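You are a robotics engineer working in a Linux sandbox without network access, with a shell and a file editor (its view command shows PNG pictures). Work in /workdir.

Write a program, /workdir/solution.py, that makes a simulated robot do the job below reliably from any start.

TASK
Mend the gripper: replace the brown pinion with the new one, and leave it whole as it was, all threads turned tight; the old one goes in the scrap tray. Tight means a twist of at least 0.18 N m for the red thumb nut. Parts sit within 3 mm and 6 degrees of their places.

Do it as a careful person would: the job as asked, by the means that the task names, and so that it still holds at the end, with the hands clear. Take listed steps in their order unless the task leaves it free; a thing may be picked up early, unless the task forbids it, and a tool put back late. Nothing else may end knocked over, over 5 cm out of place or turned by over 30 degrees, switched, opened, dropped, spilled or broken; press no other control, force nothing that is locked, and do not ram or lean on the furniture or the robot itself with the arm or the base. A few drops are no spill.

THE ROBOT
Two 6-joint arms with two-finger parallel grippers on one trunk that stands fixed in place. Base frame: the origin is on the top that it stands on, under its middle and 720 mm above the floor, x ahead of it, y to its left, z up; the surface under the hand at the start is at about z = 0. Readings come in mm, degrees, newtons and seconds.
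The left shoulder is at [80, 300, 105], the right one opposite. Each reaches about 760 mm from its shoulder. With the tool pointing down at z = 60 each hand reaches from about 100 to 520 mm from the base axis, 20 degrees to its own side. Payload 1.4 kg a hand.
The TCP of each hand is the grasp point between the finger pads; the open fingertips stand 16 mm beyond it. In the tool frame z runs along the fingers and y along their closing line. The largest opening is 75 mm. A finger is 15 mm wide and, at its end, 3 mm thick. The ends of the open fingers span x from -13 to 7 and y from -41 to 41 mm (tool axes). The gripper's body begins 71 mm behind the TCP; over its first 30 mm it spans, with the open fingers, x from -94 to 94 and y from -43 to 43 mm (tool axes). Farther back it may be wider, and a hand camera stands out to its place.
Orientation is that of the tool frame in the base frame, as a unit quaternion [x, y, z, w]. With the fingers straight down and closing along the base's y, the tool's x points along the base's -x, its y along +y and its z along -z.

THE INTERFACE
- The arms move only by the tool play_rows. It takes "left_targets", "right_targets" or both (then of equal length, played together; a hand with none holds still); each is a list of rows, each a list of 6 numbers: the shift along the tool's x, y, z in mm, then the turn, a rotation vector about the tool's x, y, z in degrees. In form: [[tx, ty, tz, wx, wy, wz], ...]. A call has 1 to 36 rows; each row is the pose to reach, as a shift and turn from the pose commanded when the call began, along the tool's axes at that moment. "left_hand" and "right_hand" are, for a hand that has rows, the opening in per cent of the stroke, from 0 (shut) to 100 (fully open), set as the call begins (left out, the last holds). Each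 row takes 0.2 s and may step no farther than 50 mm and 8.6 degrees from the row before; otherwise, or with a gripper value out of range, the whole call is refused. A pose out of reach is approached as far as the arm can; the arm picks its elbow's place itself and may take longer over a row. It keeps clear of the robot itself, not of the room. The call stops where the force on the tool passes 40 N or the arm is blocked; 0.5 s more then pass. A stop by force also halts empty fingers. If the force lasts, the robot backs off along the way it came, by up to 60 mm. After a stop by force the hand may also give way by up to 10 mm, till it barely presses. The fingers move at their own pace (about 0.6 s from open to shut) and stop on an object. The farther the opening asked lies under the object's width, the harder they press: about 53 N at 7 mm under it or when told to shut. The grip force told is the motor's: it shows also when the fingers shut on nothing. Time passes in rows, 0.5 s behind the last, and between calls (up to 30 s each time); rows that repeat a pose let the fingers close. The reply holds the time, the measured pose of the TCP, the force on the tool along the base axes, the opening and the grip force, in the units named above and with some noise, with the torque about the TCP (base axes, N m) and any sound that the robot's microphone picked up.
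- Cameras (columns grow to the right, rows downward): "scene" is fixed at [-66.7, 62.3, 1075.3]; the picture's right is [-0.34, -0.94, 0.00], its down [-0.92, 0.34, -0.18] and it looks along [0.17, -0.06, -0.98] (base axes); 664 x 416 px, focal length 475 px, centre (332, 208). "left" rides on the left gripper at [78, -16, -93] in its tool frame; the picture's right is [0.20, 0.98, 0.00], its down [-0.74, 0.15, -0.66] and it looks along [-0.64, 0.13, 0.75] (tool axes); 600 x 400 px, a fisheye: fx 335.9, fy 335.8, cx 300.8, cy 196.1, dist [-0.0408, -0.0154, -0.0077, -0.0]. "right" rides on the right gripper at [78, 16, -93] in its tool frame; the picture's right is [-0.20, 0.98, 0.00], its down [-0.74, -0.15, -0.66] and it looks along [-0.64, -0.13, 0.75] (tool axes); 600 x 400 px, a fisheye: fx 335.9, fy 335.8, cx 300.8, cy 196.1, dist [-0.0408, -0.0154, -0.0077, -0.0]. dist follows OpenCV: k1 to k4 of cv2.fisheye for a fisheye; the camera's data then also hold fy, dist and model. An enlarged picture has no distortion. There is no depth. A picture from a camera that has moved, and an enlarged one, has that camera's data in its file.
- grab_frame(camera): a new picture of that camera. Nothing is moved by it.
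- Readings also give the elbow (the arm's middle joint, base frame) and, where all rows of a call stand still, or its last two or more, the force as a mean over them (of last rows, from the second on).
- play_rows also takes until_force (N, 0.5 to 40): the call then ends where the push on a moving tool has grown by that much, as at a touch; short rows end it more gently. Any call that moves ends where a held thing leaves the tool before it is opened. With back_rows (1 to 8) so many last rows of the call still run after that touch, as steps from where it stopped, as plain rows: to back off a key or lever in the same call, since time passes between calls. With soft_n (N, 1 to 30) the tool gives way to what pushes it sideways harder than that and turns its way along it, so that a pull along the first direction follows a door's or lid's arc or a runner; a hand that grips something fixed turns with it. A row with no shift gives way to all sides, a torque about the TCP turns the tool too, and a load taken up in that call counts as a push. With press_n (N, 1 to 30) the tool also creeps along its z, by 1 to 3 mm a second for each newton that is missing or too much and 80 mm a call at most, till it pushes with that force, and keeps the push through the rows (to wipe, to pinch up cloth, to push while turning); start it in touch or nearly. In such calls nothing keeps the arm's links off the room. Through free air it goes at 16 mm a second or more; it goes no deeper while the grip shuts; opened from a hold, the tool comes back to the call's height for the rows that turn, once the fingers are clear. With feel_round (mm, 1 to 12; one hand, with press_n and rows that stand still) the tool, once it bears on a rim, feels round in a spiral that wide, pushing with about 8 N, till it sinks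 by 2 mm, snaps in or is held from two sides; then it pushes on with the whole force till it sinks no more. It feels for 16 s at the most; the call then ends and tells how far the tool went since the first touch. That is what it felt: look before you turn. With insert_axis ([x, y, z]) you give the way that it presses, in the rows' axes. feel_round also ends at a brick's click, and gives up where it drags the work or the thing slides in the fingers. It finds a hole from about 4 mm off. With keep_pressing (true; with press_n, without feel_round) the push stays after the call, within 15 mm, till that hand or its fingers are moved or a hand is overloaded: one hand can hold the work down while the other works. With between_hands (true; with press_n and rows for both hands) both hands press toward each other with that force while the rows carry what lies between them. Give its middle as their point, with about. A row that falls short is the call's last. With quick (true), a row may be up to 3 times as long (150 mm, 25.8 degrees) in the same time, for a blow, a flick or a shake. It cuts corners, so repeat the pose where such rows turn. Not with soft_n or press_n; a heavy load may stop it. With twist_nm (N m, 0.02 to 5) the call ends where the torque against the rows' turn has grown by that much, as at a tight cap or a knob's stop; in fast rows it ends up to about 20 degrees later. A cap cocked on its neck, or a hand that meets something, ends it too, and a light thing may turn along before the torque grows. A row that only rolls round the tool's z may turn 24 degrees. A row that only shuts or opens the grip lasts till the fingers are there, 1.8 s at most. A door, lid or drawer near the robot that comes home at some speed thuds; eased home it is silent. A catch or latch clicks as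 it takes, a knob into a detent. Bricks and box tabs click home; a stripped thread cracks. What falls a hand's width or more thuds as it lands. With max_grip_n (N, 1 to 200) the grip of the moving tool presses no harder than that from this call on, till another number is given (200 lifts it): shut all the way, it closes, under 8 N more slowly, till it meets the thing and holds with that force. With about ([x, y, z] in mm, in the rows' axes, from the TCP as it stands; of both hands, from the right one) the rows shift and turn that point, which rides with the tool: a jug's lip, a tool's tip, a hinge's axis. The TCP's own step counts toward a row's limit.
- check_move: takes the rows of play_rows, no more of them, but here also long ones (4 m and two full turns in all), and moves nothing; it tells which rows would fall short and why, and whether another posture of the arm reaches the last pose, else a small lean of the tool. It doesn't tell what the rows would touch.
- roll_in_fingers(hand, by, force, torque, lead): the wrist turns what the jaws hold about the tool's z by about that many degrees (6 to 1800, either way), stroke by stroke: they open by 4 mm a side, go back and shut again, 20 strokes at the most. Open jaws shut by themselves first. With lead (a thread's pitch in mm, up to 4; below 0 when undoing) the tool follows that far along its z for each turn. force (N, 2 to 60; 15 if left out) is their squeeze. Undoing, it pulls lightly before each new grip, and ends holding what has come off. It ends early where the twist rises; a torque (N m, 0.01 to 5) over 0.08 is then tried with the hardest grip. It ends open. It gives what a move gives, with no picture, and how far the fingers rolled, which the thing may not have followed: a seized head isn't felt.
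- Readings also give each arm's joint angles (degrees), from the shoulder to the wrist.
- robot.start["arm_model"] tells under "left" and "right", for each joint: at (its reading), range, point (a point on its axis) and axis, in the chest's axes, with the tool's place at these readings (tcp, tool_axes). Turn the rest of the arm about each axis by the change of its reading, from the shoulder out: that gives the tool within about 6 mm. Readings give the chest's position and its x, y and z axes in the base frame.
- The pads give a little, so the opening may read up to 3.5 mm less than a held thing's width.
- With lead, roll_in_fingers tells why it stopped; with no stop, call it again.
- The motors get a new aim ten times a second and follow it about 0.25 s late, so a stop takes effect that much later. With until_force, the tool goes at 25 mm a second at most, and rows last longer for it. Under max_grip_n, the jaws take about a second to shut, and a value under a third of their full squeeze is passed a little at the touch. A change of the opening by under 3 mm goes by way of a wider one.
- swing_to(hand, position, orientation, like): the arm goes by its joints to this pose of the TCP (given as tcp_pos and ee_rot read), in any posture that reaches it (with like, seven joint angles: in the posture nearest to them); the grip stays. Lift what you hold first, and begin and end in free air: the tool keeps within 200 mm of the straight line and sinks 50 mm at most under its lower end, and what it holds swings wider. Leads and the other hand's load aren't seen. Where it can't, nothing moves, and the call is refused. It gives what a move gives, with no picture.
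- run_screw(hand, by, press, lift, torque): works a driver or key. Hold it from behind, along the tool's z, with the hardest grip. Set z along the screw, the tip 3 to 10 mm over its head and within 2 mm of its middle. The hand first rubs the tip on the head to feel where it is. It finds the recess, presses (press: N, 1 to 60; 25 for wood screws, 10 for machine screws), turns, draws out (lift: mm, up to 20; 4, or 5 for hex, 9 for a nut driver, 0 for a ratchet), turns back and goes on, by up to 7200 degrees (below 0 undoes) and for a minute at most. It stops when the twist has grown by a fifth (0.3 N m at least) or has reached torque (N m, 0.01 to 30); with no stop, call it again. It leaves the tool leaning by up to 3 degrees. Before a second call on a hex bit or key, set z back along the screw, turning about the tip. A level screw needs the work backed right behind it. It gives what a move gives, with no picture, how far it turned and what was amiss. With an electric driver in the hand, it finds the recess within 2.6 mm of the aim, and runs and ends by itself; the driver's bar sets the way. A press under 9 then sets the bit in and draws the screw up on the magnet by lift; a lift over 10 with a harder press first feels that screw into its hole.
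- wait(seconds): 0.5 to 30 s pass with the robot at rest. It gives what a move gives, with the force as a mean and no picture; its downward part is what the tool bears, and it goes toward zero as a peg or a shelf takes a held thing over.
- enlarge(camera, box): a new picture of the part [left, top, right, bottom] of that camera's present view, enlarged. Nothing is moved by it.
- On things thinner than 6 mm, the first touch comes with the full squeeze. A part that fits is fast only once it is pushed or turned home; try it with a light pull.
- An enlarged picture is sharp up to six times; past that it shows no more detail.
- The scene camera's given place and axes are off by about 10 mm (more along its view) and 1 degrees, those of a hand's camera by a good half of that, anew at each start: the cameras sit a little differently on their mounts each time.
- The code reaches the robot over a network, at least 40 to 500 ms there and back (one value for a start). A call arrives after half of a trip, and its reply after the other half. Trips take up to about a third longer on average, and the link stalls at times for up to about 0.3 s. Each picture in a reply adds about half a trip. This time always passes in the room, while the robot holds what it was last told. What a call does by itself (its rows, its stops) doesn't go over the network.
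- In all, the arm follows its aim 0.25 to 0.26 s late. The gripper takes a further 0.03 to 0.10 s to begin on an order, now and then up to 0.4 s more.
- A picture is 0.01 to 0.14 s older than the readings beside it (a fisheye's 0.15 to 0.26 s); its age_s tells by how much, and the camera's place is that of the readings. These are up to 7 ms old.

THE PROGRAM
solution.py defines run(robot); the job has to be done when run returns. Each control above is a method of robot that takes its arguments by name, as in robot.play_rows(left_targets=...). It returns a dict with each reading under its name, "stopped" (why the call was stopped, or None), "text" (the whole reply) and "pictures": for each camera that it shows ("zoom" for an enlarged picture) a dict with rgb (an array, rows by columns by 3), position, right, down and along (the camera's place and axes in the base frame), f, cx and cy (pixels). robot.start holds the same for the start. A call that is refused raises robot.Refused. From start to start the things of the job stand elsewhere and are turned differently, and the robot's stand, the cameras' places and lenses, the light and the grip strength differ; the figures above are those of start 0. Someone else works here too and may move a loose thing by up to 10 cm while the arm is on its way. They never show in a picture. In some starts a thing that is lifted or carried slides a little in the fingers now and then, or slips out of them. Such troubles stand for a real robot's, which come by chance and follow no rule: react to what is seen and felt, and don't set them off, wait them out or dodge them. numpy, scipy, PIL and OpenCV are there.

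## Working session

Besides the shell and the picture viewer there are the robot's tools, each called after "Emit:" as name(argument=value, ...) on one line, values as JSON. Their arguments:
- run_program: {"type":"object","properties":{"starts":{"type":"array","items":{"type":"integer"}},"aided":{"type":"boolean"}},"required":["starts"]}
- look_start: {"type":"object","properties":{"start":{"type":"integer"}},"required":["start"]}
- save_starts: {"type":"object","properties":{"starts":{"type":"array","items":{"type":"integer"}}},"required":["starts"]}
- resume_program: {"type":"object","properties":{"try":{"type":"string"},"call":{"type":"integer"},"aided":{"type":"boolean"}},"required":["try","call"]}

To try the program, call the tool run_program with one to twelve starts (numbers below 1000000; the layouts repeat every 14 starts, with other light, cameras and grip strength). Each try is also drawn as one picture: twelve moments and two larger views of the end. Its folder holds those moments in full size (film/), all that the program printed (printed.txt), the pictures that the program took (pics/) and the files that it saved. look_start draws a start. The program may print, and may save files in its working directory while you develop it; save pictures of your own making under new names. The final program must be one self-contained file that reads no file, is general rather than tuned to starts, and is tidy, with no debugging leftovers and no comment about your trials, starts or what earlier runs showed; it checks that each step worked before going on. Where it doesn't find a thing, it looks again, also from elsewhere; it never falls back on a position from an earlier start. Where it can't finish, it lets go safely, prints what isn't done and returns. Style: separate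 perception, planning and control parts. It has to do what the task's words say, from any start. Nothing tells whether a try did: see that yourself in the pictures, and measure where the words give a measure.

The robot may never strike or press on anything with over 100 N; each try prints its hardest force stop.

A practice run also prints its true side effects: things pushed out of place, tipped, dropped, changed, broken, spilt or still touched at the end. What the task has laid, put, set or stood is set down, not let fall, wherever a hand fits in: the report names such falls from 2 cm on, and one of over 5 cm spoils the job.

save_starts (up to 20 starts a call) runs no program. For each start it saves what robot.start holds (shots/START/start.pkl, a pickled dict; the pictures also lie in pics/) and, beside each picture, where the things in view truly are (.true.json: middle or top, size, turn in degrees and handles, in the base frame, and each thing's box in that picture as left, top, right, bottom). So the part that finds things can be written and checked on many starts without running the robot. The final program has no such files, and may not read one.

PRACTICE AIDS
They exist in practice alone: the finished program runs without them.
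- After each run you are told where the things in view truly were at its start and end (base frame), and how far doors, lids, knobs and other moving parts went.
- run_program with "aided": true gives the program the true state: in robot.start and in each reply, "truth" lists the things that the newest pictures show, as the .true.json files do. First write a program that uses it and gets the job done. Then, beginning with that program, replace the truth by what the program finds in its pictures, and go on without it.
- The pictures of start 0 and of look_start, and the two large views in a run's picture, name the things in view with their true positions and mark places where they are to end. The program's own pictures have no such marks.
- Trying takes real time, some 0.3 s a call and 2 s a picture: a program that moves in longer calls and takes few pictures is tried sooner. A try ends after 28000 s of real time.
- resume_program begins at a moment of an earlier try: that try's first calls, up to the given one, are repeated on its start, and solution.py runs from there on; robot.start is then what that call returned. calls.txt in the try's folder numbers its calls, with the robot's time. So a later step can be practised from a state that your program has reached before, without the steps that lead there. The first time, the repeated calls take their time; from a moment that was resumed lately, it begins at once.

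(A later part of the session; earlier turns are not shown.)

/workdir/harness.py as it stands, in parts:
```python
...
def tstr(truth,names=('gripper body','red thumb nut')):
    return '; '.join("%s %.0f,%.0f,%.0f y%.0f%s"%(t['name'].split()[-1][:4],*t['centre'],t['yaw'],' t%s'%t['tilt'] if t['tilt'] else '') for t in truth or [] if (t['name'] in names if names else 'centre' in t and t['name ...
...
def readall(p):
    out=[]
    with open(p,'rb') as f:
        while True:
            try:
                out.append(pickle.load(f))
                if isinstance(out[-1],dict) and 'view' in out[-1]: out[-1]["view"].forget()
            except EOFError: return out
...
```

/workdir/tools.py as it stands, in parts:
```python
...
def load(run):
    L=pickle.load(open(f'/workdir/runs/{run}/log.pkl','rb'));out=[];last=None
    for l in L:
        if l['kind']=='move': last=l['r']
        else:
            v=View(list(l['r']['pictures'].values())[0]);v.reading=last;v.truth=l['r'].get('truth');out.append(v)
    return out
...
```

View /tmp/m.png

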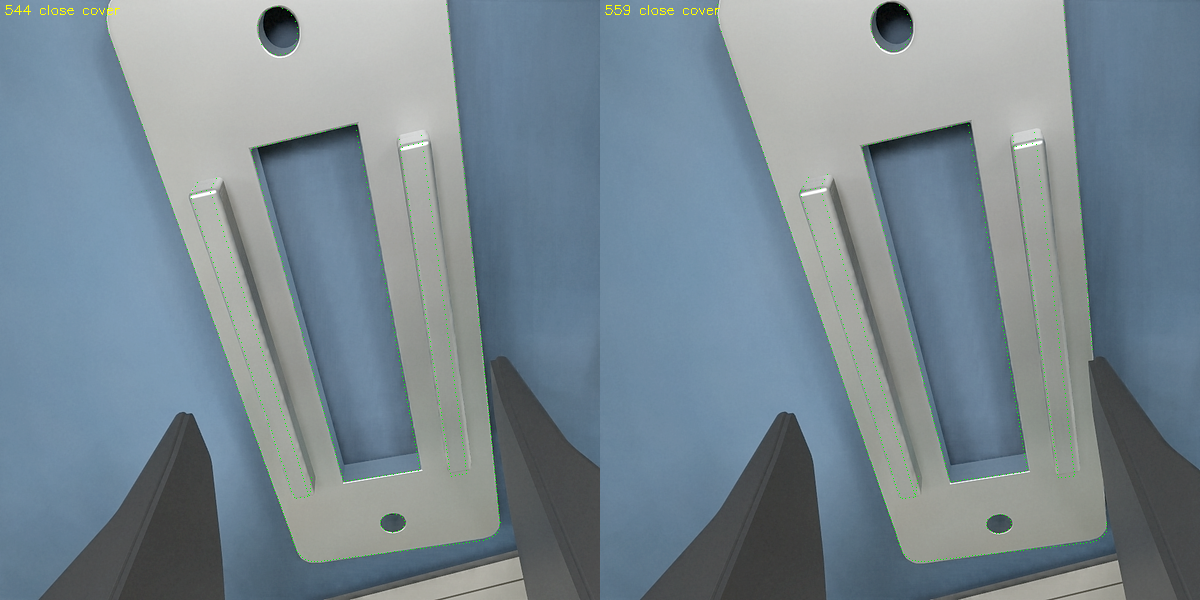

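```bash
cd /workdir; cat > calls.py <<'E'
"calls.py RUN a b : short listing of calls"
from harness import *
side=None
for n,k,a,r in readall(f'runs/{sys.argv[1]}/calls.pkl'):
    if int(sys.argv[2])<=n<=int(sys.argv[3]):
        for s in('left','right'):
            if s+'_targets' in a: side=s
        if 'time' not in r or k!='play_rows': print(n,k);continue
        o={x:(round(y,1) if isinstance(y,float) else y) for x,y in a.items() if 'targets' not in x}
        print(n,'t%.1f'%r['time'],len(a[side+'_targets']),o,np.array(r[side+'_tcp_pos']),'F',np.array(r[side+'_force']),'w',r[side+'_gripper_width'],r[side+'_gripper_force'],r['stopped'] or '', tstr(r.get('truth'),sys.argv[4].split(',')) if len(sys.argv)>4 else '')
E
python calls.py 025_start20 543 567 "slotted cover"; for s in 23 25; do echo; grep -n "^==\|!!" runs/025_start$s/log.txt | cut -c1-130 | tail -22; done
```

```text
543 t799.8 2 {} [ 212.6 -211.8   60.9] F [-0.4  1.8  3.9] w 54.2 0.0  cove 215,-210,8 y-9
544 enlarge
545 t801.9 4 {} [ 214.7 -213.4   38.5] F [-0.3  0.5  0.6] w 54.2 0.1  cove 215,-210,8 y-9
546 t803.5 5 {} [ 213.3 -213.3   24. ] F [-0.4 -0.7  2.6] w 54.2 0.1  cove 215,-210,8 y-9
547 t805.2 3 {'max_grip_n': 40, 'right_hand': 0.0} [ 213.2 -213.7   24.2] F [ 0.2 -0.1  1.1] w 51.5 32.0  cove 215,-210,8 y-9
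548 t806.6 3 {'max_grip_n': 40, 'right_hand': 80.0} [ 213.3 -213.7   24.3] F [-0.4  0.2 -0.9] w 59.6 0.0  cove 215,-210,8 y-9
549 t808.2 5 {} [ 212.8 -214.1   35.5] F [ 1.   0.9 -2.9] w 59.6 0.1  cove 215,-210,8 y-9
550 t809.2 2 {} [ 212.2 -213.6   45.6] F [ 1.8 -0.5 -0.7] w 59.6 0.0  cove 215,-210,8 y-9
551 t810.6 4 {} [ 214.2 -213.6  123.2] F [ 0.3 -0.3 -2.1] w 59.6 0.0  cove 215,-210,8 y-9
552 check_move
553 t813.1 8 {'right_hand': 80.0} [ 157.4 -247.8  126.2] F [-0.7 -1.2 -1.2] w 59.6 0.1  cove 215,-210,8 y-9
554 enlarge
555 check_move
556 check_move
557 t816.3 8 {'right_hand': 72.0} [ 211.5 -213.2   78.1] F [-0.8  1.6  0.4] w 53.5 0.0  cove 215,-210,8 y-9
558 t817.3 2 {} [ 212.2 -212.6   59.7] F [-0.5  0.9  2. ] w 53.5 0.1  cove 215,-210,8 y-9
559 enlarge
560 t819.3 3 {} [ 213.8 -212.5   38.5] F [1.2 2.5 1.6] w 53.5 0.0  cove 215,-210,8 y-9
561 t820.3 2 {} [ 214.  -211.7   38.3] F [-0.9 -0.6  0.3] w 53.5 0.1  cove 215,-210,8 y-9
562 t821.3 2 {} [ 213.8 -211.4   38.4] F [ 0.6 -1.  -0.2] w 53.5 0.1  cove 215,-210,8 y-9
563 t822.3 2 {} [ 213.3 -209.9   38.4] F [ 0.7 -1.3 -1. ] w 53.5 0.1  cove 215,-210,8 y-9
564 t823.9 5 {} [ 214.1 -211.4   24.4] F [0.2 1.5 4.4] w 53.5 0.0  cove 215,-210,8 y-9
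565 t825.6 3 {'max_grip_n': 40, 'right_hand': 0.0} [ 214.5 -212.1   24.6] F [-0.4  1.7 -0.4] w 45.5 32.3  cove 215,-211,8 y-9
566 t827.2 5 {} [ 215.9 -212.2   42.5] F [ 0.4  1.8 -3.7] w 45.5 32.1  cove 217,-211,26 y-9
567 enlarge

283:== #485 t875 real1120 cpu50 mem192 put in the jaw | body 121,-475,31 y-165; pini 121,-475,33 y105; jaw 244,-360,24 y-158; jaw 
308:== #524 t934 real1185 cpu54 mem192 put in the jaw | body 121,-475,31 y-165; pini 121,-475,33 y105; jaw 135,-482,52 y-164; jaw 
345:== #587 t1034 real1300 cpu63 mem192 put in the cover | body 121,-475,31 y-165; pini 121,-475,33 y103; jaw 135,-482,52 y-164; j
372:== #628 t1100 real1373 cpu68 mem192 put in the thumb nut | body 121,-475,31 y-165; pini 121,-475,33 y103; jaw 135,-482,52 y-16
464:!! setback put in the thumb nut | the nut got tight before it was down | body 121,-475,31 y-165; pini 121,-475,33 y103; jaw 13
465:== #759 t1349 real1738 cpu80 mem203 put in the thumb nut | body 121,-475,31 y-165; pini 121,-475,33 y103; jaw 135,-482,52 y-16
471:== #762 t1354 real1742 cpu81 mem203 put in the thumb nut | body 121,-475,31 y-165; pini 121,-475,33 y103; jaw 135,-482,52 y-16
488:!! setback put in the thumb nut | the fingers missed the nut | body 15,-513,31 y-3; pini 15,-512,33 y-95; jaw 4,-501,52 y-4; j
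489:== #781 t1386 real1786 cpu84 mem203 put in the thumb nut | body 15,-513,31 y-3; pini 15,-512,33 y-95; jaw 4,-501,52 y-4; jaw 2
514:== #818 t1448 real1842 cpu90 mem203 put in the thumb nut | body 15,-513,31 y-3; pini 15,-512,33 y-95; jaw 4,-501,52 y-4; jaw 2
560:!! setback put in the thumb nut | the thumb nut can't be pinned down | body 16,-512,31 y-3; pini 16,-512,33 y-96; jaw 4,-500,5
561:== #916 t1615 real2041 cpu97 mem203 put in the thumb nut | body 16,-512,31 y-3; pini 16,-512,33 y-96; jaw 4,-500,52 y-3; jaw 2
573:== #926 t1629 real2061 cpu99 mem203 put in the thumb nut | body 16,-512,31 y-3; pini 16,-512,33 y-96; jaw 4,-500,52 y-3; jaw 2
624:!! setback put in the thumb nut | the thumb nut can't be pinned down | body 16,-512,31 y-3; pini 16,-512,33 y-96; jaw 4,-500,5
625:== #1020 t1788 real2245 cpu108 mem203 put in the thumb nut | body 16,-512,31 y-3; pini 16,-512,33 y-96; jaw 4,-500,52 y-3; jaw
639:== #1046 t1832 real2297 cpu109 mem203 put in the thumb nut | body 16,-512,31 y-3; pini 16,-512,33 y-96; jaw 4,-500,52 y-3; jaw
686:!! setback put in the thumb nut | the thumb nut can't be pinned down | body 16,-512,31 y-3; pini 16,-512,33 y-96; jaw 4,-500,5
687:== #1157 t2027 real2502 cpu118 mem203 put in the thumb nut | body 16,-512,31 y-3; pini 16,-512,33 y-96; jaw 4,-500,52 y-3; jaw
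705:== #1186 t2078 real2551 cpu121 mem203 put in the thumb nut | body 16,-512,31 y-3; pini 16,-512,33 y-96; jaw 4,-500,52 y-3; jaw
757:!! setback put in the thumb nut | the thumb nut can't be pinned down | body 16,-512,31 y-3; pini 16,-512,33 y-96; jaw 4,-500,5
758:== #1312 t2298 real2815 cpu131 mem203 put in the thumb nut | body 16,-512,31 y-3; pini 16,-512,33 y-96; jaw 4,-500,52 y-3; jaw
776:== #1341 t2348 real2868 cpu134 mem203 put in the thumb nut | body 16,-512,31 y-3; pini 16,-512,33 y-96; jaw 4,-500,52 y-3; jaw

403:!! setback put in the thumb nut | the fingers missed the nut | body 204,217,31 y-92; pini 204,217,33 y-92; jaw 216,229,52 y-92
404:== #609 t835 real1210 cpu83 mem193 put in the thumb nut | body 204,217,31 y-92; pini 204,217,33 y-92; jaw 216,229,52 y-92; jaw
418:== #654 t893 real1279 cpu87 mem193 put in the thumb nut | body 204,217,31 y-92; pini 204,217,33 y-92; jaw 216,229,52 y-92; jaw
503:!! setback put in the thumb nut | a pose was out of reach | body 204,217,31 y-92; pini 204,217,33 y-92; jaw 216,229,52 y-92; j
504:== #731 t957 real1369 cpu102 mem193 put in the thumb nut | body 204,217,31 y-92; pini 204,217,33 y-92; jaw 216,229,52 y-92; ja
509:== #736 t966 real1376 cpu103 mem193 put in the thumb nut | body 204,217,31 y-92; pini 204,217,33 y-92; jaw 216,229,52 y-92; ja
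593:!! setback put in the thumb nut | the thumb nut is out of reach | body 204,217,31 y-92; pini 204,217,33 y-92; jaw 216,229,52 y
594:== #847 t1068 real1507 cpu119 mem193 put in the thumb nut | body 204,217,31 y-92; pini 204,217,33 y-92; jaw 216,229,52 y-92; j
595:!! setback put in the thumb nut | the thumb nut's seat is out of reach | body 204,217,31 y-92; pini 204,217,33 y-92; jaw 216,2
596:== #847 t1068 real1507 cpu120 mem193 put in the thumb nut | body 204,217,31 y-92; pini 204,217,33 y-92; jaw 216,229,52 y-92; j
597:!! setback put in the thumb nut | the thumb nut's seat is out of reach | body 204,217,31 y-92; pini 204,217,33 y-92; jaw 216,2
598:== #847 t1068 real1507 cpu120 mem193 put in the thumb nut | body 204,217,31 y-92; pini 204,217,33 y-92; jaw 216,229,52 y-92; j
599:!! setback put in the thumb nut | the thumb nut's seat is out of reach | body 204,217,31 y-92; pini 204,217,33 y-92; jaw 216,2
600:== #847 t1068 real1508 cpu120 mem193 put in the thumb nut | body 204,217,31 y-92; pini 204,217,33 y-92; jaw 216,229,52 y-92; j
601:!! setback put in the thumb nut | the thumb nut's seat is out of reach | body 204,217,31 y-92; pini 204,217,33 y-92; jaw 216,2
602:== #847 t1068 real1508 cpu120 mem193 put in the thumb nut | body 204,217,31 y-92; pini 204,217,33 y-92; jaw 216,229,52 y-92; j
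603:!! setback put in the thumb nut | the thumb nut's seat is out of reach | body 204,217,31 y-92; pini 204,217,33 y-92; jaw 216,2
604:== #847 t1068 real1508 cpu120 mem193 put in the thumb nut | body 204,217,31 y-92; pini 204,217,33 y-92; jaw 216,229,52 y-92; j
605:!! setback put in the thumb nut | the thumb nut's seat is out of reach | body 204,217,31 y-92; pini 204,217,33 y-92; jaw 216,2
606:== #847 t1068 real1508 cpu120 mem193 put in the thumb nut | body 204,217,31 y-92; pini 204,217,33 y-92; jaw 216,229,52 y-92; j
607:!! setback put in the thumb nut | the thumb nut's seat is out of reach | body 204,217,31 y-92; pini 204,217,33 y-92; jaw 216,2
608:== #847 t1068 real1508 cpu120 mem193 put in the thumb nut | body 204,217,31 y-92; pini 204,217,33 y-92; jaw 216,229,52 y-92; j
```

```bash
cd /workdir; sed -n 372,490p runs/025_start23/log.txt | sed 's/pini[^;]*;//g; s/jaw [^;]*;//g' | cut -c1-200
```

```text
== #628 t1100 real1373 cpu68 mem192 put in the thumb nut | body 121,-475,31 y-165;    cove 121,-475,53 y-165; nut 139,-578,16 y127; nut 214,-565,16 y-174;  tray 69,-160,14 y150
   #629 check_move None ['every row is in reach']
   #630 check_move None ['every row is in reach']
  #633 close thumb nut s0.82 n185 [ 0.06  0.08 -0.51  0.07  0.11 44.64]
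   colour 0.95
   surprise 0
   close_on [ 0.13  0.74 -0.01  0.32  0.   -0.02]
  #641 held thumb nut s0.66 n225 [-1.31  0.55 -0.38  0.09  0.87  1.48]
   #642 check_move None ['every row is in reach']
   #643 check_move None ['every row is in reach']
  #647 close gripper s0.73 n715 [ 0.04 -0.69  0.27 -0.61  0.82 -0.1 ]
   colour 0.81
   surprise 23
  #648 held thumb nut s0.66 n224 [ 0.   -0.06 -0.11  0.06 -0.14  0.24]
  #651 track s0.71 n808 [-0.19  0.37 -0.51 -0.27 -0.22  0.1 ]
  #651 held thumb nut s0.94 n70 [ 0.   -0.22 -0.34 -0.08 -0.12  0.15]
   settled 4 [-0.16 -0.22 -0.47 -0.07 -0.11  0.07]
   sink [-0.35 -0.08 -0.06  0.   -0.03 -0.15] [ 0.3 -0.6  3. ] body 120,-475,31 y-165;    cove 120,-475,53 y-165; nut 139,-578,16 y127; nut 64,-490,75 y153
   sink [-0.41 -0.01 -1.06  0.01 -0.01 -0.14] [ 0.1 -0.6  3.6] body 120,-475,31 y-165;    cove 120,-475,53 y-165; nut 139,-578,16 y127; nut 64,-490,75 y153
   #658 check_move None ['every row is in reach']
   #659 check_move None ['every row is in reach']
   #660 check_move None ['every row is in reach']
   #661 check_move None ['every row is in reach']
   sweep -209.54273357463822 38.45726642536178 bearing -88
   stroke -120 rise 5.67 [-1.41 -0.38  0.1   0.22  0.08  0.  ] w 23.4 tw -0.03 t 1147.6 body 120,-475,31 y-165; nut 139,-578,16 y127; nut 64,-490,75 y36
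   hold [ 0.7  -0.65 -0.61  0.06 -0.1  -0.  ]
   stroke -180 rise 5.17 [-0.61 -0.24 -0.37  0.03  0.02  0.  ] w 24.3 tw -0.05 t 1159.3 body 120,-475,31 y-165; nut 139,-578,16 y127; nut 64,-490,74 y-145
   hold [0.28 0.86 1.   0.12 0.03 0.  ]
   stroke -180 rise 4.67 [-0.57 -0.43  1.02 -0.2  -0.28  0.  ] w 24.2 tw 0.03 t 1170.6 body 120,-475,31 y-165; nut 139,-578,16 y127; nut 64,-490,74 y34
  #672 track s0.59 n776 [ 0.55  0.38 -0.17  0.35 -0.07 -0.3 ]
   hold [ 1.2  -0.85 -1.24 -0.04 -0.03  0.  ]
   stroke -225 rise 4.04 [ 0.28 -0.21  0.48 -0.04 -0.35 -0.  ] w 24.6 tw 0.01 t 1185.8 body 120,-475,31 y-165; nut 139,-578,16 y127; nut 64,-490,73 y171
   hold [ 0.08  0.56 -0.34  0.16  0.09  0.  ]
   stroke -225 rise 3.42 [ 0.26 -0.03  0.29  0.01 -0.47 -0.  ] w 24.5 tw 0.00 t 1198.4 body 120,-475,31 y-165; nut 139,-578,16 y127; nut 64,-490,72 y-52
   hold [ 1.64 -0.71  0.19 -0.04 -0.01 -0.  ]
   stroke -225 rise 2.79 [ 0.01 -0.14  1.37 -0.21 -0.85 -0.  ] w 24.2 tw 0.00 t 1212.9 body 120,-475,31 y-165; nut 139,-578,16 y127; nut 64,-490,72 y86
  #687 track s0.55 n720 [ 0.18 -0.48 -0.16 -0.48  0.1  -0.14]
  #687 fitted thumb nut s0.89 n77 [-0.1  -0.8   1.85  0.82 -0.32 25.58]
   hold [ 0.08  0.04  0.88 -0.13 -0.01  0.  ]
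   stroke -180 rise 2.29 [ 0.93  0.27  1.41 -0.09 -0.5   0.  ] w 24.6 tw 0.06 t 1226.5 body 120,-475,31 y-165; nut 139,-578,16 y127; nut 64,-490,71 y-95
   hold [ 0.13 -0.65 -0.46 -0.09 -0.18  0.  ]
   stroke -180 rise 1.79 [ 1.22  0.68  0.46 -0.02 -0.27  0.  ] w 24.6 tw 0.00 t 1237.6 body 120,-475,31 y-165; nut 139,-578,16 y127; nut 64,-490,71 y85
  #696 track s0.53 n765 [-0.48  0.42 -0.46  0.53  0.08  0.11]
   hold [ 1.45  0.93  0.78 -0.05 -0.   -0.  ]
   stroke -180 rise 1.29 [ 0.35  0.23  0.23  0.06 -0.63 -0.  ] w 24.6 tw 0.02 t 1251.6 body 120,-475,31 y-165; nut 139,-578,16 y127; nut 64,-490,70 y-95
   hold [ 0.8   0.3  -1.25  0.24  0.08  0.  ]
   stroke -180 rise 0.79 [ 0.45  0.22  1.25 -0.05 -0.58  0.  ] w 24.5 tw 0.06 t 1264.0 body 120,-475,31 y-165; nut 139,-578,16 y127; nut 64,-490,70 y84
  #707 track s0.54 n773 [-0.47  0.39 -0.03  0.26  0.13  0.06]
   hold [ 0.36  0.05  0.76 -0.25 -0.19  0.  ]
   press -4 twist 0.07 j6 lead 1.16 [-6.9 -0.4 20.3] [-0.17, 0.07, 0.11] [-3.5   0.05  3.68 -0.49  1.01] body 120,-475,31 y-165; nut 139,-578,16 y127; nut 64,-490,70 y81
   press -7 twist 0.01 j6 lead 0.90 [-6.1  0.  22.4] [-0.08, 0.22, 0.05] [-3.79  0.12  3.64 -0.5   1.  ] body 120,-475,31 y-165; nut 139,-578,16 y127; nut 64,-490,70 y77
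   press -19 twist -0.02 j6 lead 1.45 [-6.  -1.3 21.8] [0.19, -0.06, 0.02] [-3.74  0.06  3.63 -0.39  0.91] body 120,-475,31 y-165; nut 139,-578,16 y127; nut 64,-490,70 y65
   press -31 twist 0.07 j6 lead 1.67 [-6.  -0.5 20.6] [-0.36, 0.14, 0.11] [-3.55  0.34  3.79 -0.64  0.83] body 120,-475,31 y-165; nut 139,-578,16 y127; nut 64,-490,70 y53
   press -43 twist 0.04 j6 lead 1.94 [-6.5 -0.9 22.3] [0.0, 0.19, 0.08] [-3.46  0.33  3.69 -0.61  0.78] body 120,-475,31 y-165; nut 139,-578,16 y127; nut 64,-490,70 y41
   press -55 twist 0.05 j6 lead 2.08 [-7.3  1.3 21.5] [-0.33, 0.33, 0.09] [-3.21  0.62  3.76 -0.57  0.62] body 120,-475,31 y-165; nut 139,-578,16 y127; nut 64,-490,70 y29
   press -67 twist 0.03 j6 lead 2.04 [-4.9  1.6 20.8] [-0.36, 0.19, 0.07] [-3.22  0.71  3.62 -0.44  0.71] body 120,-475,31 y-165; nut 139,-578,16 y127; nut 64,-490,70 y16
   press -79 twist 0.02 j6 lead 2.38 [-6.2  1.7 21.9] [-0.21, 0.07, 0.06] [-3.07  0.68  3.57 -0.52  0.43] body 120,-475,31 y-165; nut 139,-578,16 y127; nut 64,-490,70 y5
   press -91 twist 0.03 j6 lead 2.46 [-5.6  0.6 21.6] [-0.17, 0.4, 0.07] [-2.84  0.66  3.28 -0.49  0.3 ] body 120,-475,31 y-165; nut 139,-578,16 y127; nut 64,-490,70 y-7
   press -103 twist 0.01 j6 lead 2.32 [-5.7 -0.3 23.2] [-0.22, 0.36, 0.05] [-2.8   0.4   2.62 -0.49  0.33] body 120,-475,31 y-165; nut 139,-578,16 y127; nut 64,-490,70 y-20
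   press -115 twist -0.01 j6 lead 2.01 [-5.8 -4.7 24.8] [0.09, 0.09, 0.03] [-2.84 -1.61  3.24 -0.43  0.12] body 120,-475,31 y-165; nut 139,-578,16 y127; nut 65,-490,69 y-32
   press -127 twist 0.06 j6 lead 1.65 [-3.7 -4.8 24.4] [0.03, 0.24, 0.1] [-2.77 -1.77  3.19 -0.6  -0.25] body 121,-475,31 y-165; nut 139,-578,16 y127; nut 65,-490,69 y-44
   press -139 twist 0.02 j6 lead 1.79 [-4.7 -3.7 23. ] [-0.14, 0.31, 0.06] [-2.81 -2.    3.21 -0.74 -0.38] body 121,-475,31 y-165; nut 139,-578,16 y127; nut 65,-490,69 y-55
   press -151 twist 0.02 j6 lead 1.10 [-5.  -3.4 23.3] [0.01, 0.18, 0.06] [-3.13 -2.34  3.31 -0.76 -0.48] body 121,-475,31 y-165; nut 139,-578,16 y127; nut 65,-490,69 y-68
   press -163 twist 0.06 j6 lead 0.81 [-5.4 -4.4 24.3] [-0.04, 0.1, 0.1] [-3.42 -3.05  3.18 -0.8  -0.73] body 121,-475,31 y-165; nut 139,-578,16 y127; nut 65,-490,69 y-80
   press -175 twist -0.01 j6 lead 0.51 [-3.6 -5.4 23.5] [0.11, 0.37, 0.03] [-3.66 -3.92  3.77 -1.29 -1.19] body 121,-475,31 y-165; nut 139,-578,16 y127; nut 65,-490,69 y-92
  #729 track s0.43 n825 [ 1.53  0.01  0.58 -0.28  0.15  0.35]
  #729 track s0.44 n825 [ 1.52  0.02  0.58 -0.28  0.15  0.35]
   hold [ 0.82 -0.72 -0.42  0.37 -0.   -0.  ]
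   press -4 twist 0.04 j6 lead 0.67 [-6.7 -2.3 21. ] [-0.12, 0.32, 0.08] [-3.58  0.31  3.64 -0.85  0.89] body 121,-475,31 y-165; nut 139,-578,16 y127; nut 65,-490,69 y-96
   press -7 twist 0.09 j6 lead 0.94 [-5.4  0.  20.7] [-0.18, 0.2, 0.13] [-3.84  0.35  3.66 -0.88  0.87] body 121,-475,31 y-165; nut 139,-578,16 y127; nut 65,-490,69 y-99
   press -19 twist 0.03 j6 lead 1.25 [-7.6 -0.3 21.7] [-0.06, 0.03, 0.07] [-3.96  0.43  3.8  -0.89  0.64] body 121,-475,31 y-165; nut 139,-578,16 y127; nut 65,-490,69 y-111
   press -31 twist 0.06 j6 lead 1.41 [-7.9  0.3 22. ] [-0.24, -0.01, 0.1] [-3.75  0.58  3.77 -0.96  0.45] body 121,-475,31 y-165; nut 139,-578,16 y127; nut 65,-490,69 y-124
   press -43 twist 0.08 j6 lead 1.82 [-7.   0.7 20.9] [-0.27, 0.13, 0.12] [-3.62  0.66  3.74 -0.9   0.38] body 121,-475,31 y-165; nut 139,-578,16 y127; nut 65,-490,69 y-136
   press -55 twist 0.02 j6 lead 2.40 [-6.  -1.  22.1] [0.13, -0.08, 0.06] [-3.46  0.55  3.66 -0.58  0.52] body 121,-475,31 y-165; nut 139,-578,16 y127; nut 65,-490,69 y-148
   press -67 twist 0.07 j6 lead 2.45 [-6.4  1.1 22.6] [-0.13, 0.29, 0.11] [-3.17  0.55  3.66 -0.71  0.3 ] body 121,-475,31 y-165; nut 139,-578,16 y127; nut 65,-490,69 y-160
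   press -79 twist 0.05 j6 lead 2.48 [-5.5 -0.9 24. ] [0.06, 0.19, 0.09] [-3.18  0.65  3.32 -0.66  0.24] body 121,-475,31 y-165; nut 139,-578,16 y127; nut 65,-490,69 y-172
   press -91 twist 0.05 j6 lead 2.51 [-7.2  1.9 21.8] [-0.31, 0.19, 0.09] [-3.06  0.43  2.91 -0.63 -0.03] body 121,-475,31 y-165; nut 139,-578,16 y127; nut 65,-490,69 y176
   press -103 twist 0.05 j6 lead 2.30 [-5.5  0.9 21.1] [-0.28, 0.25, 0.09] [-2.95  0.35  2.79 -0.77 -0.27] body 121,-475,31 y-165; nut 139,-578,16 y127; nut 65,-490,69 y163
   press -115 twist 0.07 j6 lead 2.59 [-3.8 -2.8 23.6] [0.11, 0.21, 0.11] [-2.91 -1.52  3.13 -0.74 -0.32] body 121,-475,31 y-165; nut 139,-578,16 y127; nut 65,-490,69 y152
   press -127 twist 0.15 j6 lead 2.57 [-4.9 -3.4 24.9] [0.11, 0.17, 0.19] [-2.88 -1.61  3.02 -0.82 -0.51] body 121,-475,31 y-165; nut 139,-578,16 y127; nut 65,-490,69 y140
   press -130 twist 0.13 j6 lead 2.86 [-5.3 -4.7 24.6] [0.0, 0.09, 0.17] [-3.02 -1.76  3.07 -0.85 -0.53] body 121,-475,31 y-165; nut 139,-578,16 y127; nut 65,-490,69 y137
   press -134 twist 0.15 j6 lead 3.14 [-6.1 -2.8 22.7] [-0.33, -0.05, 0.19] [-3.03 -1.82  3.   -0.86 -0.63] body 121,-475,31 y-165; nut 139,-578,16 y127; nut 65,-490,69 y134
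   press -138 twist 0.26 j6 lead 2.94 [-5.  -5.1 24.7] [0.28, 0.22, 0.3] [-2.91 -1.96  2.98 -0.8  -0.48] body 121,-475,31 y-165; nut 139,-578,16 y127; nut 65,-490,69 y130
   press -141 twist 0.30 j6 lead 3.45 [-4.5 -2.3 23.5] [-0.28, 0.27, 0.34] [-2.87 -1.98  3.06 -0.99 -0.63] body 121,-475,31 y-165; nut 139,-578,16 y127; nut 65,-490,69 y127
   press -144 twist 0.32 j6 lead 3.49 [-5.8 -4.6 24.3] [-0.13, 0.27, 0.36] [-2.92 -1.95  3.05 -1.06 -0.62] body 121,-475,31 y-165; nut 139,-578,16 y127; nut 65,-490,69 y124
   press -148 twist 0.32 j6 lead 3.73 [-4.9 -4.6 23.6] [-0.01, 0.18, 0.36] [-3.11 -2.19  3.05 -1.05 -0.69] body 121,-475,31 y-165; nut 139,-578,16 y127; nut 65,-490,69 y121
   #756 check_move None ['every row is in reach']
  #758 close gripper s0.65 n748 [ 1.07 -0.57  0.65 -1.29  0.01  0.21]
   colour 0.76
   surprise 36
  #759 track s0.65 n807 [ 0.04 -0.41 -0.41 -0.44  0.07 -0.02]
  #759 fitted thumb nut s0.74 n73 [ 0.07 -0.07  1.66  0.2   0.06 15.25]
!! setback put in the thumb nut | the nut got tight before it was down | body 121,-475,31 y-165;    cove 121,-474,53 y-165; nut 139,-578,16 y127; nut 65,-490,69 y120;  tray 69,-160,14 y150
== #759 t1349 real1738 cpu80 mem203 put in the thumb nut | body 121,-475,31 y-165;    cove 121,-474,53 y-165; nut 139,-578,16 y127; nut 65,-490,69 y120;  tray 69,-160,14 y150
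   #760 check_move None ['every row is in reach']
  #762 close gripper s0.69 n707 [ 0.03 -0.27  0.51  0.02 -0.12  0.01]
   colour 0.75
   surprise 19
  #762 fitted thumb nut s0.76 n61 [ 0.11 -0.08  1.35  0.22  0.14 14.89]
== #762 t1354 real1742 cpu81 mem203 put in the thumb nut | body 121,-475,31 y-165;    cove 121,-474,53 y-165; nut 139,-578,16 y127; nut 65,-490,69 y120;  tray 69,-160,14 y150
   #763 check_move None ['every row is in reach']
  #765 close gripper s0.70 n764 [-0.01 -0.82 -0.46 -0.21  0.07  0.02]
   colour 0.75
   surprise 19
  #766 track s0.67 n833 [ 0.06 -0.1  -0.1  -0.1   0.02 -0.02]
  #766 fitted thumb nut s0.79 n77 [ 0.08 -0.09  1.46  0.26  0.05 15.93]
   #767 check_move None ['every row is in reach']
   #768 check_move None ['every row is in reach']
   #769 check_move None ['every row is in reach']
   #770 check_move None ['every row is in reach']
   sweep -209.3564211348066 38.643578865193405 bearing -88
   hold [-0.29  0.84 -0.65  0.2   0.11  0.  ]
   stroke -225 rise 0.83 [-2.67 20.63 -1.45  5.14  0.09  0.06] w 24.2 tw 0.28 t 1374.3 body 9,-519,33 y1 t7; nut 92,-628,11 y-110 t76; nut 67,-514,72 y-76 t7
  #777 track s0.07 n685 [-5.99 -4.91  0.31 -0.    0.   -0.12]
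  #777 track s0.08 n639 [-11.53  15.84  -0.29   0.02  -0.02 -14.43]
   hold [13.08 -3.86 -3.18 -0.47 -3.97  0.05]
!! setback put in the thumb nut | the fingers missed the nut | body 15,-513,31 y-3;    cove 16,-513,53 y-4; nut 92,-628,11 y-110 t76; nut 73,-516,69 y-80;  tray 69,-160,14 y150
== #781 t1386 real1786 cpu84 mem203 put in the thumb nut | body 15,-513,31 y-3;    cove 16,-513,53 y-4; nut 92,-628,11 y-110 t76; nut 73,-516,69 y-80;  tray 69,-160,14 y150
   #786 check_move None ['every row is in reach']
```

```bash
cd /workdir; sed -n 378,425p runs/025_start25/log.txt | sed 's/pini[^;]*;//g; s/jaw [^;]*;//g' | cut -c1-200; python calls.py 025_start25 590 609 "red thumb nut"
```

```text
   #572 check_move None ['every row is in reach']
   #573 check_move None ['every row is in reach']
  #576 close thumb nut s0.85 n183 [ 1.69  1.15 -1.31  0.13 -0.39 -0.12]
   colour 0.97
   surprise 2
   close_on [-0.38 -1.12 -0.07 -0.12  0.03 -0.24]
  #582 held thumb nut s0.66 n220 [-0.09 -1.48 -0.19 -0.61  0.34 -0.02]
   #583 check_move None ['every row is in reach']
   #584 check_move None ['every row is in reach']
  #587 close gripper s0.73 n687 [ 0.48  0.1   0.86 -0.28  0.35 -0.12]
   colour 0.84
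   surprise 8
  #588 held thumb nut s0.68 n219 [0.02 0.01 0.03 0.1  0.01 0.07]
  #591 track s0.73 n773 [-1.   -0.48 -0.72  0.    0.25 -0.01]
  #591 held thumb nut s0.88 n72 [-0.35 -0.5  -0.8  -0.14  0.12 -0.47]
   settled 6 [-0.16  0.62 -0.25  0.03  0.21  0.13]
   sink [ 1.03 -0.54 -1.39 -0.17 -0.02  0.13] [ 0.5 -2.4  3.3] body 204,217,31 y-92;    cove 204,217,53 y-92; nut 303,175,16 y178; nut 200,160,77 y-137
   sink [ 0.85 -0.49 -2.26 -0.12 -0.01  0.18] [-0.6 -1.5  4.8] body 204,217,31 y-92;    cove 204,217,53 y-92; nut 303,175,16 y178; nut 200,160,77 y-137
   #600 check_move None ['every row is in reach']
   #601 check_move None ['every row is in reach']
   #602 check_move None ['every row is in reach']
   #603 check_move None ['every row is in reach']
   sweep -167.23083724375576 72.76916275624424 bearing -49
   stroke -120 rise 5.67 [-0.49 -2.61 -1.3  -0.03  0.45  0.  ] w 24.9 tw 0.02 t 826.8 body 204,217,31 y-92; nut 303,175,16 y178; nut 200,161,77 y103
   hold [ 1.22  0.46 -0.52 -0.06 -0.09  0.  ]
!! setback put in the thumb nut | the fingers missed the nut | body 204,217,31 y-92;    cove 204,217,53 y-92; nut 303,175,16 y178; nut 152,271,11 y159 t76; tray 156,456,14 y-113
== #609 t835 real1210 cpu83 mem193 put in the thumb nut | body 204,217,31 y-92;    cove 204,217,53 y-92; nut 303,175,16 y178; nut 152,271,11 y159 t76; tray 156,456,14 y-113
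   #613 check_move None ['every row is in reach']
  #615 close gripper s0.75 n665 [-0.02  0.15  0.05 -0.01  0.07 -0.01]
   colour 0.84
   surprise 9
  #615 fitted thumb nut s0.14 n55 [ 0.15  0.16 -0.65 -0.28  0.37 23.76]
   #616 check_move None ['every row is in reach']
  #618 close thumb nut s0.00 n0 [0. 0. 0. 0. 0. 0.]
   colour 0.00
   #620 check_move None ['every row is in reach']
   #623 check_move None ['every row is in reach']
   spot thumb nut 0.46 s0.46 n27 g1.00 [129.8  257.68  -2.85]
   #626 check_move None ['every row is in reach']
   spot thumb nut 0.57 s0.57 n20 g1.00 [137.08 256.58   1.03]
== #654 t893 real1279 cpu87 mem193 put in the thumb nut | body 204,217,31 y-92;    cove 204,217,53 y-92; nut 303,175,16 y178; nut 152,271,11 y159 t76
   #655 check_move None ['every row is in reach']
   #656 check_move None ["left hand would fall short: row 3, 4, 5, 6 (row 3: the arm would meet the robot's body; short by 11.0 mm and 3.0 degrees; no clear posture reaches the last pose from here; it
   #657 check_move None ["left hand would fall short: row 4, 5, 6, 7 (row 4: the arm would meet the robot's body; short by 37.0 mm and 6.0 degrees; no clear posture reaches the last pose from here)"]
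   #658 check_move None ["left hand would fall short: row 7, 8, 9, 10, 11 (row 7: the arm would meet the robot's body; short by 9.0 mm and 15.0 degrees; no clear posture reaches the last pose from her
   #659 check_move None ["left hand would fall short: row 5, 6, 7, 8 (row 5: the arm would meet the robot's body; short by 27.0 mm and 21.0 degrees; no clear posture reaches the last pose from here; i
   #660 check_move None ["left hand would fall short: row 4, 5, 6 (row 4: the arm would meet the robot's body; short by 11.0 mm and 0.0 degrees; no clear posture reaches the last pose from here; it do
   #661 check_move None ["left hand would fall short: row 6, 7, 8, 9 (row 6: the arm would meet the robot's body; short by 6.0 mm and 8.0 degrees; no clear posture reaches the last pose from here; it 
590 t814.1 5 {} [200.4 152.7 104.7] F [ 0.2 -0.2  1.5] w 24.9 35.7  nut 303,175,16 y178; nut 201,160,81 y-138
591 enlarge
592 t815.9 2 {} [201.4 150.7 103.8] F [ 1.9 -1.8  1.5] w 24.9 35.6  nut 303,175,16 y178; nut 202,158,80 y-138
593 t816.8 2 {} [200.  151.5 104.3] F [ 1.2 -1.   0. ] w 24.9 35.4  nut 303,175,16 y178; nut 201,159,80 y-138
594 t817.8 2 {} [200.3 151.8 104.3] F [-0.3 -0.4 -0.3] w 24.9 35.9  nut 303,175,16 y178; nut 201,159,80 y-137
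595 t818.7 2 {} [200.4 152.4 104.5] F [ 0.4  0.5 -1.5] w 24.9 35.9  nut 303,175,16 y178; nut 201,159,80 y-137
596 t819.7 2 {} [199.6 151.9 104.4] F [-0.4  0.  -1.4] w 24.9 35.7  nut 303,175,16 y178; nut 201,159,80 y-137
597 t820.6 2 {} [200.8 151.7 104.5] F [ 0.8 -2.   0.1] w 24.9 34.9  nut 303,175,16 y178; nut 201,159,80 y-137
598 t822.2 5 {} [199.8 152.8 101.2] F [ 0.5 -2.4  3.3] w 24.9 35.9  nut 303,175,16 y178; nut 200,160,77 y-137
599 t823.6 4 {} [200.  152.8 101.1] F [-0.6 -1.5  4.8] w 24.9 35.7  nut 303,175,16 y178; nut 200,160,77 y-137
600 check_move
601 check_move
602 check_move
603 check_move
604 t826.8 12 {'quick': True} [198.7 147.1 104.5] F [ 0.  -3.   5.3] w 24.9 36.3  nut 303,175,16 y178; nut 200,161,77 y103
605 t827.9 3 {'max_grip_n': 40, 'left_hand': 50.7} [198.3 147.5 104.9] F [ 0.3 -1.8  0.2] w 37.8 0.1  nut 303,175,16 y178; nut 150,270,12 y155 t84
606 t831.7 16 {'quick': True} [199.1 152.9 100.8] F [ 2.7 -2.7  2.3] w 37.8 0.1  nut 303,175,16 y178; nut 152,271,11 y159 t76
607 t832.6 2 {} [200.8 152.7 100.3] F [-0.7  0.1  0.5] w 37.8 0.1  nut 303,175,16 y178; nut 152,271,11 y159 t76
608 t833.8 3 {'max_grip_n': 30, 'left_hand': 0.0} [200.4 152.3 100.5] F [-1.7  1.8 -0.8] w 13.1 0.0  nut 303,175,16 y178; nut 152,271,11 y159 t76
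609 t834.8 2 {} [200.6 152.6 100.5] F [-0.1  1.1 -0.8] w 0.6 0.0  nut 303,175,16 y178; nut 152,271,11 y159 t76
```

```bash
cd /workdir; cat > t22.py <<'E'
import re,glob,numpy as np,collections
np.set_printoptions(precision=2,suppress=True,linewidth=200)
D=collections.defaultdict(list);S=[];T=[]
for p in sorted(glob.glob('runs/025_*/log.txt')):
    st='';bad=False
    for l in open(p):
        if l.startswith('!!') and 'nut' in l[:80] : break
        if l.startswith('=='): st=l.split('|')[0].split(' ',6)[-1].strip();first=set()
        m=re.match(r'  #\d+ (close|held|fitted|track) ?(.*?) s([\d.]+) n(\d+) \[(.*)\]',l)
        if m and st and not st.startswith('find'):
            v=np.array(m[5].split(),float);key=(m[1],m[2],st.split()[0])
            if m[1]=='held' and key in first: continue
            first.add(key)
            if float(m[3])>.5: D[key].append(np.r_[v,float(m[3])])
        m=re.match(r'   touch at ([-\d.]+)',l)
        if m: D[('touch',st,'')].append(np.r_[0,0,float(m[1]),0,0,0,0])
        m=re.match(r'   surprise (\d+)',l)
        if m: S.append(int(m[1]))
for k,v in sorted(D.items()):
    v=np.array(v);print('%-36s %3d'%(' '.join(k),len(v)),'z %5.2f±%.2f'%(v[:,2].mean(),v[:,2].std()),'max %.1f'%np.abs(v[:,2]).max(),'rx %5.2f±%.2f ry %5.2f±%.2f'%(v[:,3].mean(),v[:,3].std(),v[:,4].mean(),v[:,4].std()),'xy',v[:,:2].std(0),'s %.2f min %.2f'%(v[:,6].mean(),v[:,6].min()))
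print(np.percentile(S,[50,90,99,100]))
E
python t22.py
```

```text
close brown pinion take               12 z  0.14±1.43 max 3.3 rx  0.06±0.41 ry  0.15±0.32 xy [0.56 0.86] s 0.68 min 0.66
close cover put                       13 z -1.10±0.59 max 2.4 rx  0.02±0.82 ry  0.07±0.19 xy [1.02 0.91] s 0.74 min 0.60
close cover take                      11 z -0.10±0.78 max 1.5 rx -0.23±0.96 ry  0.03±0.35 xy [0.76 0.93] s 0.75 min 0.61
close gripper make                     4 z -0.46±0.62 max 1.3 rx  0.00±0.22 ry  0.09±0.09 xy [0.71 0.41] s 0.72 min 0.68
close gripper put                     84 z -0.01±0.45 max 1.4 rx -0.14±0.44 ry -0.02±0.28 xy [0.67 0.95] s 0.72 min 0.55
close gripper slide                    1 z -0.19±0.00 max 0.2 rx -0.02±0.00 ry  0.21±0.00 xy [0. 0.] s 0.76 min 0.76
close gripper take                    72 z -0.04±0.69 max 2.4 rx  0.02±0.57 ry -0.00±0.35 xy [1.28 1.38] s 0.71 min 0.55
close jaw put                         24 z -0.57±0.45 max 1.4 rx  0.06±0.15 ry  0.14±0.16 xy [1.12 0.98] s 0.78 min 0.70
close jaw take                        24 z -0.76±0.80 max 2.7 rx -0.07±0.23 ry  0.28±0.43 xy [1.31 0.67] s 0.78 min 0.70
close new pinion put                  23 z  0.23±0.64 max 1.6 rx -0.17±0.27 ry -0.04±0.24 xy [2.82 3.2 ] s 0.84 min 0.52
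close scrap tray take                 14 z -0.92±1.45 max 3.6 rx  0.80±1.18 ry -0.11±0.55 xy [4.12 4.22] s 0.84 min 0.69
close thumb nut put                   19 z -1.04±0.44 max 2.1 rx -0.09±0.25 ry -0.07±0.25 xy [1.18 1.55] s 0.80 min 0.78
close thumb nut take                  24 z  1.44±0.79 max 2.7 rx  0.07±0.28 ry  0.04±0.35 xy [1.27 0.79] s 0.80 min 0.76
fitted brown pinion take              12 z -0.71±0.28 max 1.3 rx -0.03±0.15 ry -0.00±0.16 xy [0.15 0.37] s 0.80 min 0.76
fitted cover put                      11 z -1.41±0.22 max 1.7 rx  0.28±0.73 ry  0.03±0.31 xy [0.31 0.31] s 0.73 min 0.61
fitted cover take                     12 z -0.03±0.46 max 1.2 rx  0.20±0.50 ry -0.06±0.30 xy [0.3  0.09] s 0.77 min 0.60
fitted jaw put                        24 z -0.91±0.25 max 1.2 rx  0.01±0.19 ry  0.38±0.27 xy [0.45 0.25] s 0.79 min 0.66
fitted jaw take                       24 z -0.59±0.40 max 1.1 rx -0.04±0.32 ry  0.20±0.24 xy [0.5 0.3] s 0.80 min 0.69
fitted new pinion put                 12 z -0.05±0.32 max 0.6 rx -0.05±0.15 ry  0.01±0.13 xy [0.13 0.12] s 0.89 min 0.87
fitted thumb nut put                  34 z  0.64±1.29 max 2.5 rx  0.06±0.31 ry  0.01±0.32 xy [0.22 0.18] s 0.85 min 0.68
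fitted thumb nut take                 24 z  0.42±0.29 max 1.3 rx  0.02±0.24 ry -0.01±0.20 xy [0.11 0.1 ] s 0.91 min 0.88
held brown pinion take                12 z  0.43±0.63 max 2.2 rx -0.04±0.17 ry  0.07±0.24 xy [0.26 1.09] s 0.64 min 0.62
held cover put                        12 z  0.46±0.45 max 1.8 rx  0.12±0.36 ry  0.06±0.15 xy [0.69 0.47] s 0.71 min 0.59
held cover take                       12 z  0.13±0.33 max 1.1 rx -0.09±0.96 ry -0.03±0.16 xy [0.47 0.55] s 0.74 min 0.66
held jaw put                          24 z  0.04±0.84 max 2.9 rx  0.08±0.48 ry  0.42±0.89 xy [1.13 0.43] s 0.71 min 0.61
held jaw take                         24 z -0.24±0.86 max 2.2 rx  0.09±0.55 ry  0.21±0.41 xy [0.8  0.68] s 0.74 min 0.62
held new pinion put                   14 z  0.32±0.53 max 1.9 rx -0.06±0.13 ry  0.03±0.12 xy [0.74 0.85] s 0.75 min 0.72
held thumb nut put                    19 z  0.10±0.75 max 2.9 rx -0.05±0.54 ry  0.30±0.57 xy [0.71 0.83] s 0.61 min 0.58
held thumb nut take                   24 z  0.70±0.74 max 3.0 rx -0.17±0.82 ry -0.08±0.69 xy [0.66 0.48] s 0.60 min 0.53
touch put in the new pinion            2 z -0.55±0.35 max 0.9 rx  0.00±0.00 ry  0.00±0.00 xy [0. 0.] s 0.00 min 0.00
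touch take out the cover              11 z -0.18±1.01 max 2.1 rx  0.00±0.00 ry  0.00±0.00 xy [0. 0.] s 0.00 min 0.00
touch take out the jaw                25 z -0.53±1.87 max 7.3 rx  0.00±0.00 ry  0.00±0.00 xy [0. 0.] s 0.00 min 0.00
touch take out the thumb nut          24 z  0.78±1.11 max 3.5 rx  0.00±0.00 ry  0.00±0.00 xy [0. 0.] s 0.00 min 0.00
touch take the brown pinion to the tray   12 z  0.54±2.75 max 8.2 rx  0.00±0.00 ry  0.00±0.00 xy [0. 0.] s 0.00 min 0.00
track  put                           292 z  0.04±0.36 max 1.5 rx  0.01±0.20 ry  0.00±0.14 xy [0.54 0.65] s 0.69 min 0.53
track  take                          123 z  0.09±0.39 max 2.1 rx  0.01±0.23 ry  0.01±0.20 xy [0.72 0.8 ] s 0.68 min 0.52
[ 3.   17.   52.73 97.  ]
```

```bash
cd /workdir; python - <<'E'
import json,glob
p=sorted(glob.glob('shots/4/pics/*scene*.true.json'))[0]
d=json.load(open(p))
for t in (d if isinstance(d,list) else d.get('things',d)): print({k:v for k,v in t.items() if k!='box'})
E
cat t15.py | head -70
```

```text
{'name': 'gripper body', 'centre': [217.0, -350.0, 31.0], 'size': [140.0, 64.0, 61.0], 'yaw': -118.0, 'tilt': 0, 'foot_top_z': [0.0, 61.0]}
{'name': 'new pinion', 'centre': [235.0, -560.0, 5.0], 'size': [35.0, 35.0, 10.0], 'yaw': -5.0, 'tilt': 0, 'foot_top_z': [0.0, 10.0]}
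{'name': 'yellow jaw', 'centre': [233.0, -345.0, 52.0], 'size': [55.0, 34.0, 48.0], 'yaw': -118.0, 'tilt': 0, 'foot_top_z': [28.0, 76.0]}
{'name': 'yellow jaw', 'centre': [202.0, -356.0, 52.0], 'size': [55.0, 34.0, 48.0], 'yaw': 62.0, 'tilt': 0, 'foot_top_z': [28.0, 76.0]}
{'name': 'slotted cover', 'centre': [217.0, -350.0, 53.0], 'size': [136.0, 58.0, 16.0], 'yaw': -118.0, 'tilt': 0, 'foot_top_z': [45.0, 61.0]}
{'name': 'red thumb nut', 'centre': [245.0, -299.0, 69.0], 'size': [26.0, 26.0, 32.0], 'yaw': -118.0, 'tilt': 0, 'foot_top_z': [53.0, 85.0]}
{'name': 'red thumb nut', 'centre': [190.0, -401.0, 69.0], 'size': [26.0, 26.0, 32.0], 'yaw': -118.0, 'tilt': 0, 'foot_top_z': [53.0, 85.0]}
{'name': 'brown pinion', 'centre': [217.0, -350.0, 33.0], 'size': [35.0, 35.0, 10.0], 'yaw': -118.0, 'tilt': 0, 'foot_top_z': [28.0, 38.0]}
{'name': 'leaflet', 'centre': [451.0, -411.0, 133.0], 'size': [420.0, 193.0, 265.0], 'yaw': -80.0, 'tilt': 0, 'foot_top_z': [0.0, 265.0]}
{'name': 'scrap tray', 'centre': [115.0, 76.0, 14.0], 'size': [130.0, 90.0, 28.0], 'yaw': -83.0, 'tilt': 0, 'foot_top_z': [0.0, 28.0]}
from harness import *
from tools import *
from b_parts import *
A=readall('runs/016_start4/views.pkl')+readall('runs/015_start4/views.pkl')
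scr=lambda v:finger_shape(v['w']).placed(inverse(v['mount']))
def body(P):
    s=Shape()
    s.add_box(-P['xo'],P['xo'],-P['y'],P['y'],P['zb'],P['top'],solid=False);s.add_block(-70,70,-31.5,31.5,23.5,28)
    s.add_rim(rectangle(-P['xi'],P['xi'],-P['yi'],P['yi']),P['top']);s.add_rim(rectangle(-P['xw'],P['xw'],-P['yw'],P['yw']),P['zc'])
    for sx in(1,-1):
        s.add_solid(np.array([[sx*x,y,z] for x,z in((P['xw'],28),(P['xw'],P['zc']),(P['xi'],P['top']),(P['xo'],P['top']),(P['xo'],28)) for y in(-P['y'],P['y'])]))
        s.add_solid(np.array([[x,sx*y,z] for y,z in((P['yw'],28),(P['yw'],P['zc']),(P['yi'],P['top']),(P['y'],P['top']),(P['y'],28)) for x in(-45,45)]))
        s.add_prism(circle(P['r'],sx*58,0,16),P['top'],P['sz'],rims='',sides=True)
        s.add_prism(circle(P['rt'],sx*58,0,16),P['sz'],P['st'],rims='u',sides=False)
    s.add_prism(rounded(P['bx'],P['by'],4),P['bz'],P['zb'],rims='l')
    return s
def shaft(P):
    s=Shape();r=lambda q,z:at_height(rectangle(-q,q,-q,q),z)
    s.add_loft(r(P['q0'],28),r(P['q0'],P['qk']),rims='l');s.add_loft(r(P['q0'],P['qk']),r(P['q1'],P['qz']),rims='lu')
    for sx in(1,-1): s.add_box(sx*P['kx'],sx*40,-P['ky'],P['ky'],28,P['kz'],rims='u')
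    return s
def pin(P):
    s=Shape();ring=[]
    for k in range(12):
        pts=np.array([[P['r0'],-P['w0']],[P['r1'],-P['w1']],[P['r2'],-P['w2']],[P['r2'],P['w2']],[P['r1'],P['w1']],[P['r0'],P['w0']]])
        ring.append(apply(flat(yaw=30*k),at_height(pts,0))[:,:2]);s.add_prism(ring[-1],0,P['h'],rims='',sides=False)
    s.add_prism(np.vstack(ring),0,P['h'],solid=False);s.add_prism(circle(11.8,count=12),0,P['h'],rims='',sides=False)
    s.add_rim(rectangle(-P['q'],P['q'],-P['q'],P['q']),P['h'])
    return s
def jaw(P):
    s=Shape()
    s.add_box(P['x0'],P['x1'],P['y0'],P['y1'],P['zf'],P['zt'])
    s.add_box(P['x0'],P['x1'],18,P['y1'],0,P['zf'],rims='l')
    r=lambda x0,z:at_height(rectangle(x0,P['ui'],P['ya'],P['yb']),z)
    s.add_loft(r(P['x0'],P['zu']),r(P['x0'],P['zk']),rims='l');s.add_loft(r(P['x0'],P['zk']),r(P['xt'],P['zz']),rims='u')
    s.add_block(P['x0'],P['ui'],8,14,P['zf'],P['zt'])
    pad=np.array([[P['ui']+P['pt'],y,z] for y,z in rectangle(P['pa'],P['pb'],P['p0'],P['p1'])]);s.add_edges(pad,np.roll(pad,-1,0),np.array([1.,0,0]),np.array([1.,0,0]))
    return s
def build(P):
    b,p,j=body(P),pin(P),jaw(P)
    pi=p.placed(flat(0,0,28,P['phi']))
    return {'bare':b+shaft(P),'pinion_in':b+p.placed(flat(0,0,28,0)),'open':b+pi+j.placed(flat(0,0,28))+j.placed(flat(0,0,28,180)),'jaw':j,'new':p}
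P=dict(xi=42,xo=70,y=32,yi=29.8,top=44.9,r=3.1,rt=2,sz=60,st=61,zb=23,bx=48,by=27.5,bz=2,xw=40,yw=28.5,zc=41,q0=4,qk=35,q1=3.3,qz=37.5,kx=33,ky=12,kz=37,
 r0=11.8,w0=1.87,r1=15.2,w1=1.7,r2=17.5,w2=.6,h=10,q=4.2,phi=-1,x0=-39.6,x1=15.7,y0=13.2,y1=28.3,zf=10.3,zt=16.3,ui=-30,ya=-6,yb=9,zu=10.3,zk=25.4,xt=-34.9,zz=48,pt=.3,pa=-5,pb=8,p0=30,p1=46)
S=build(P);obs=[]
for v in A:
    k=v['kind']
    if k in S:
        T=v['T']@(flat(0,0,0,131)@flat(34,0,0) if k=='jaw' else flat(yaw=-10) if k=='new' else np.eye(4))
        f=locate_shape(v['view'],S[k],T,scr(v),yaws=(-3,0,3),span=9,spread=(8,8,1,.7,.7,8))
        print(k,'%.2f'%f.score,six(inverse(T)@f.placed));obs.append([v['view'],k,f.placed,scr(v)])
free=[k for k in P if k not in('xo','sz','bx','bz')]
P=fit_dims(build,P,free,obs,prior=1.5,reaches=(7,5,4,3,2,2))
pickle.dump((P,obs),open('/tmp/obs_all.pkl','wb'))
S=build(P)
sheet([overlay(obs[i][0],[(S[obs[i][1]],obs[i][2])],obs[i][3],gain=1.6)[100:500,100:500] for i in(0,1,8,9,12,17)],cols=3)
```

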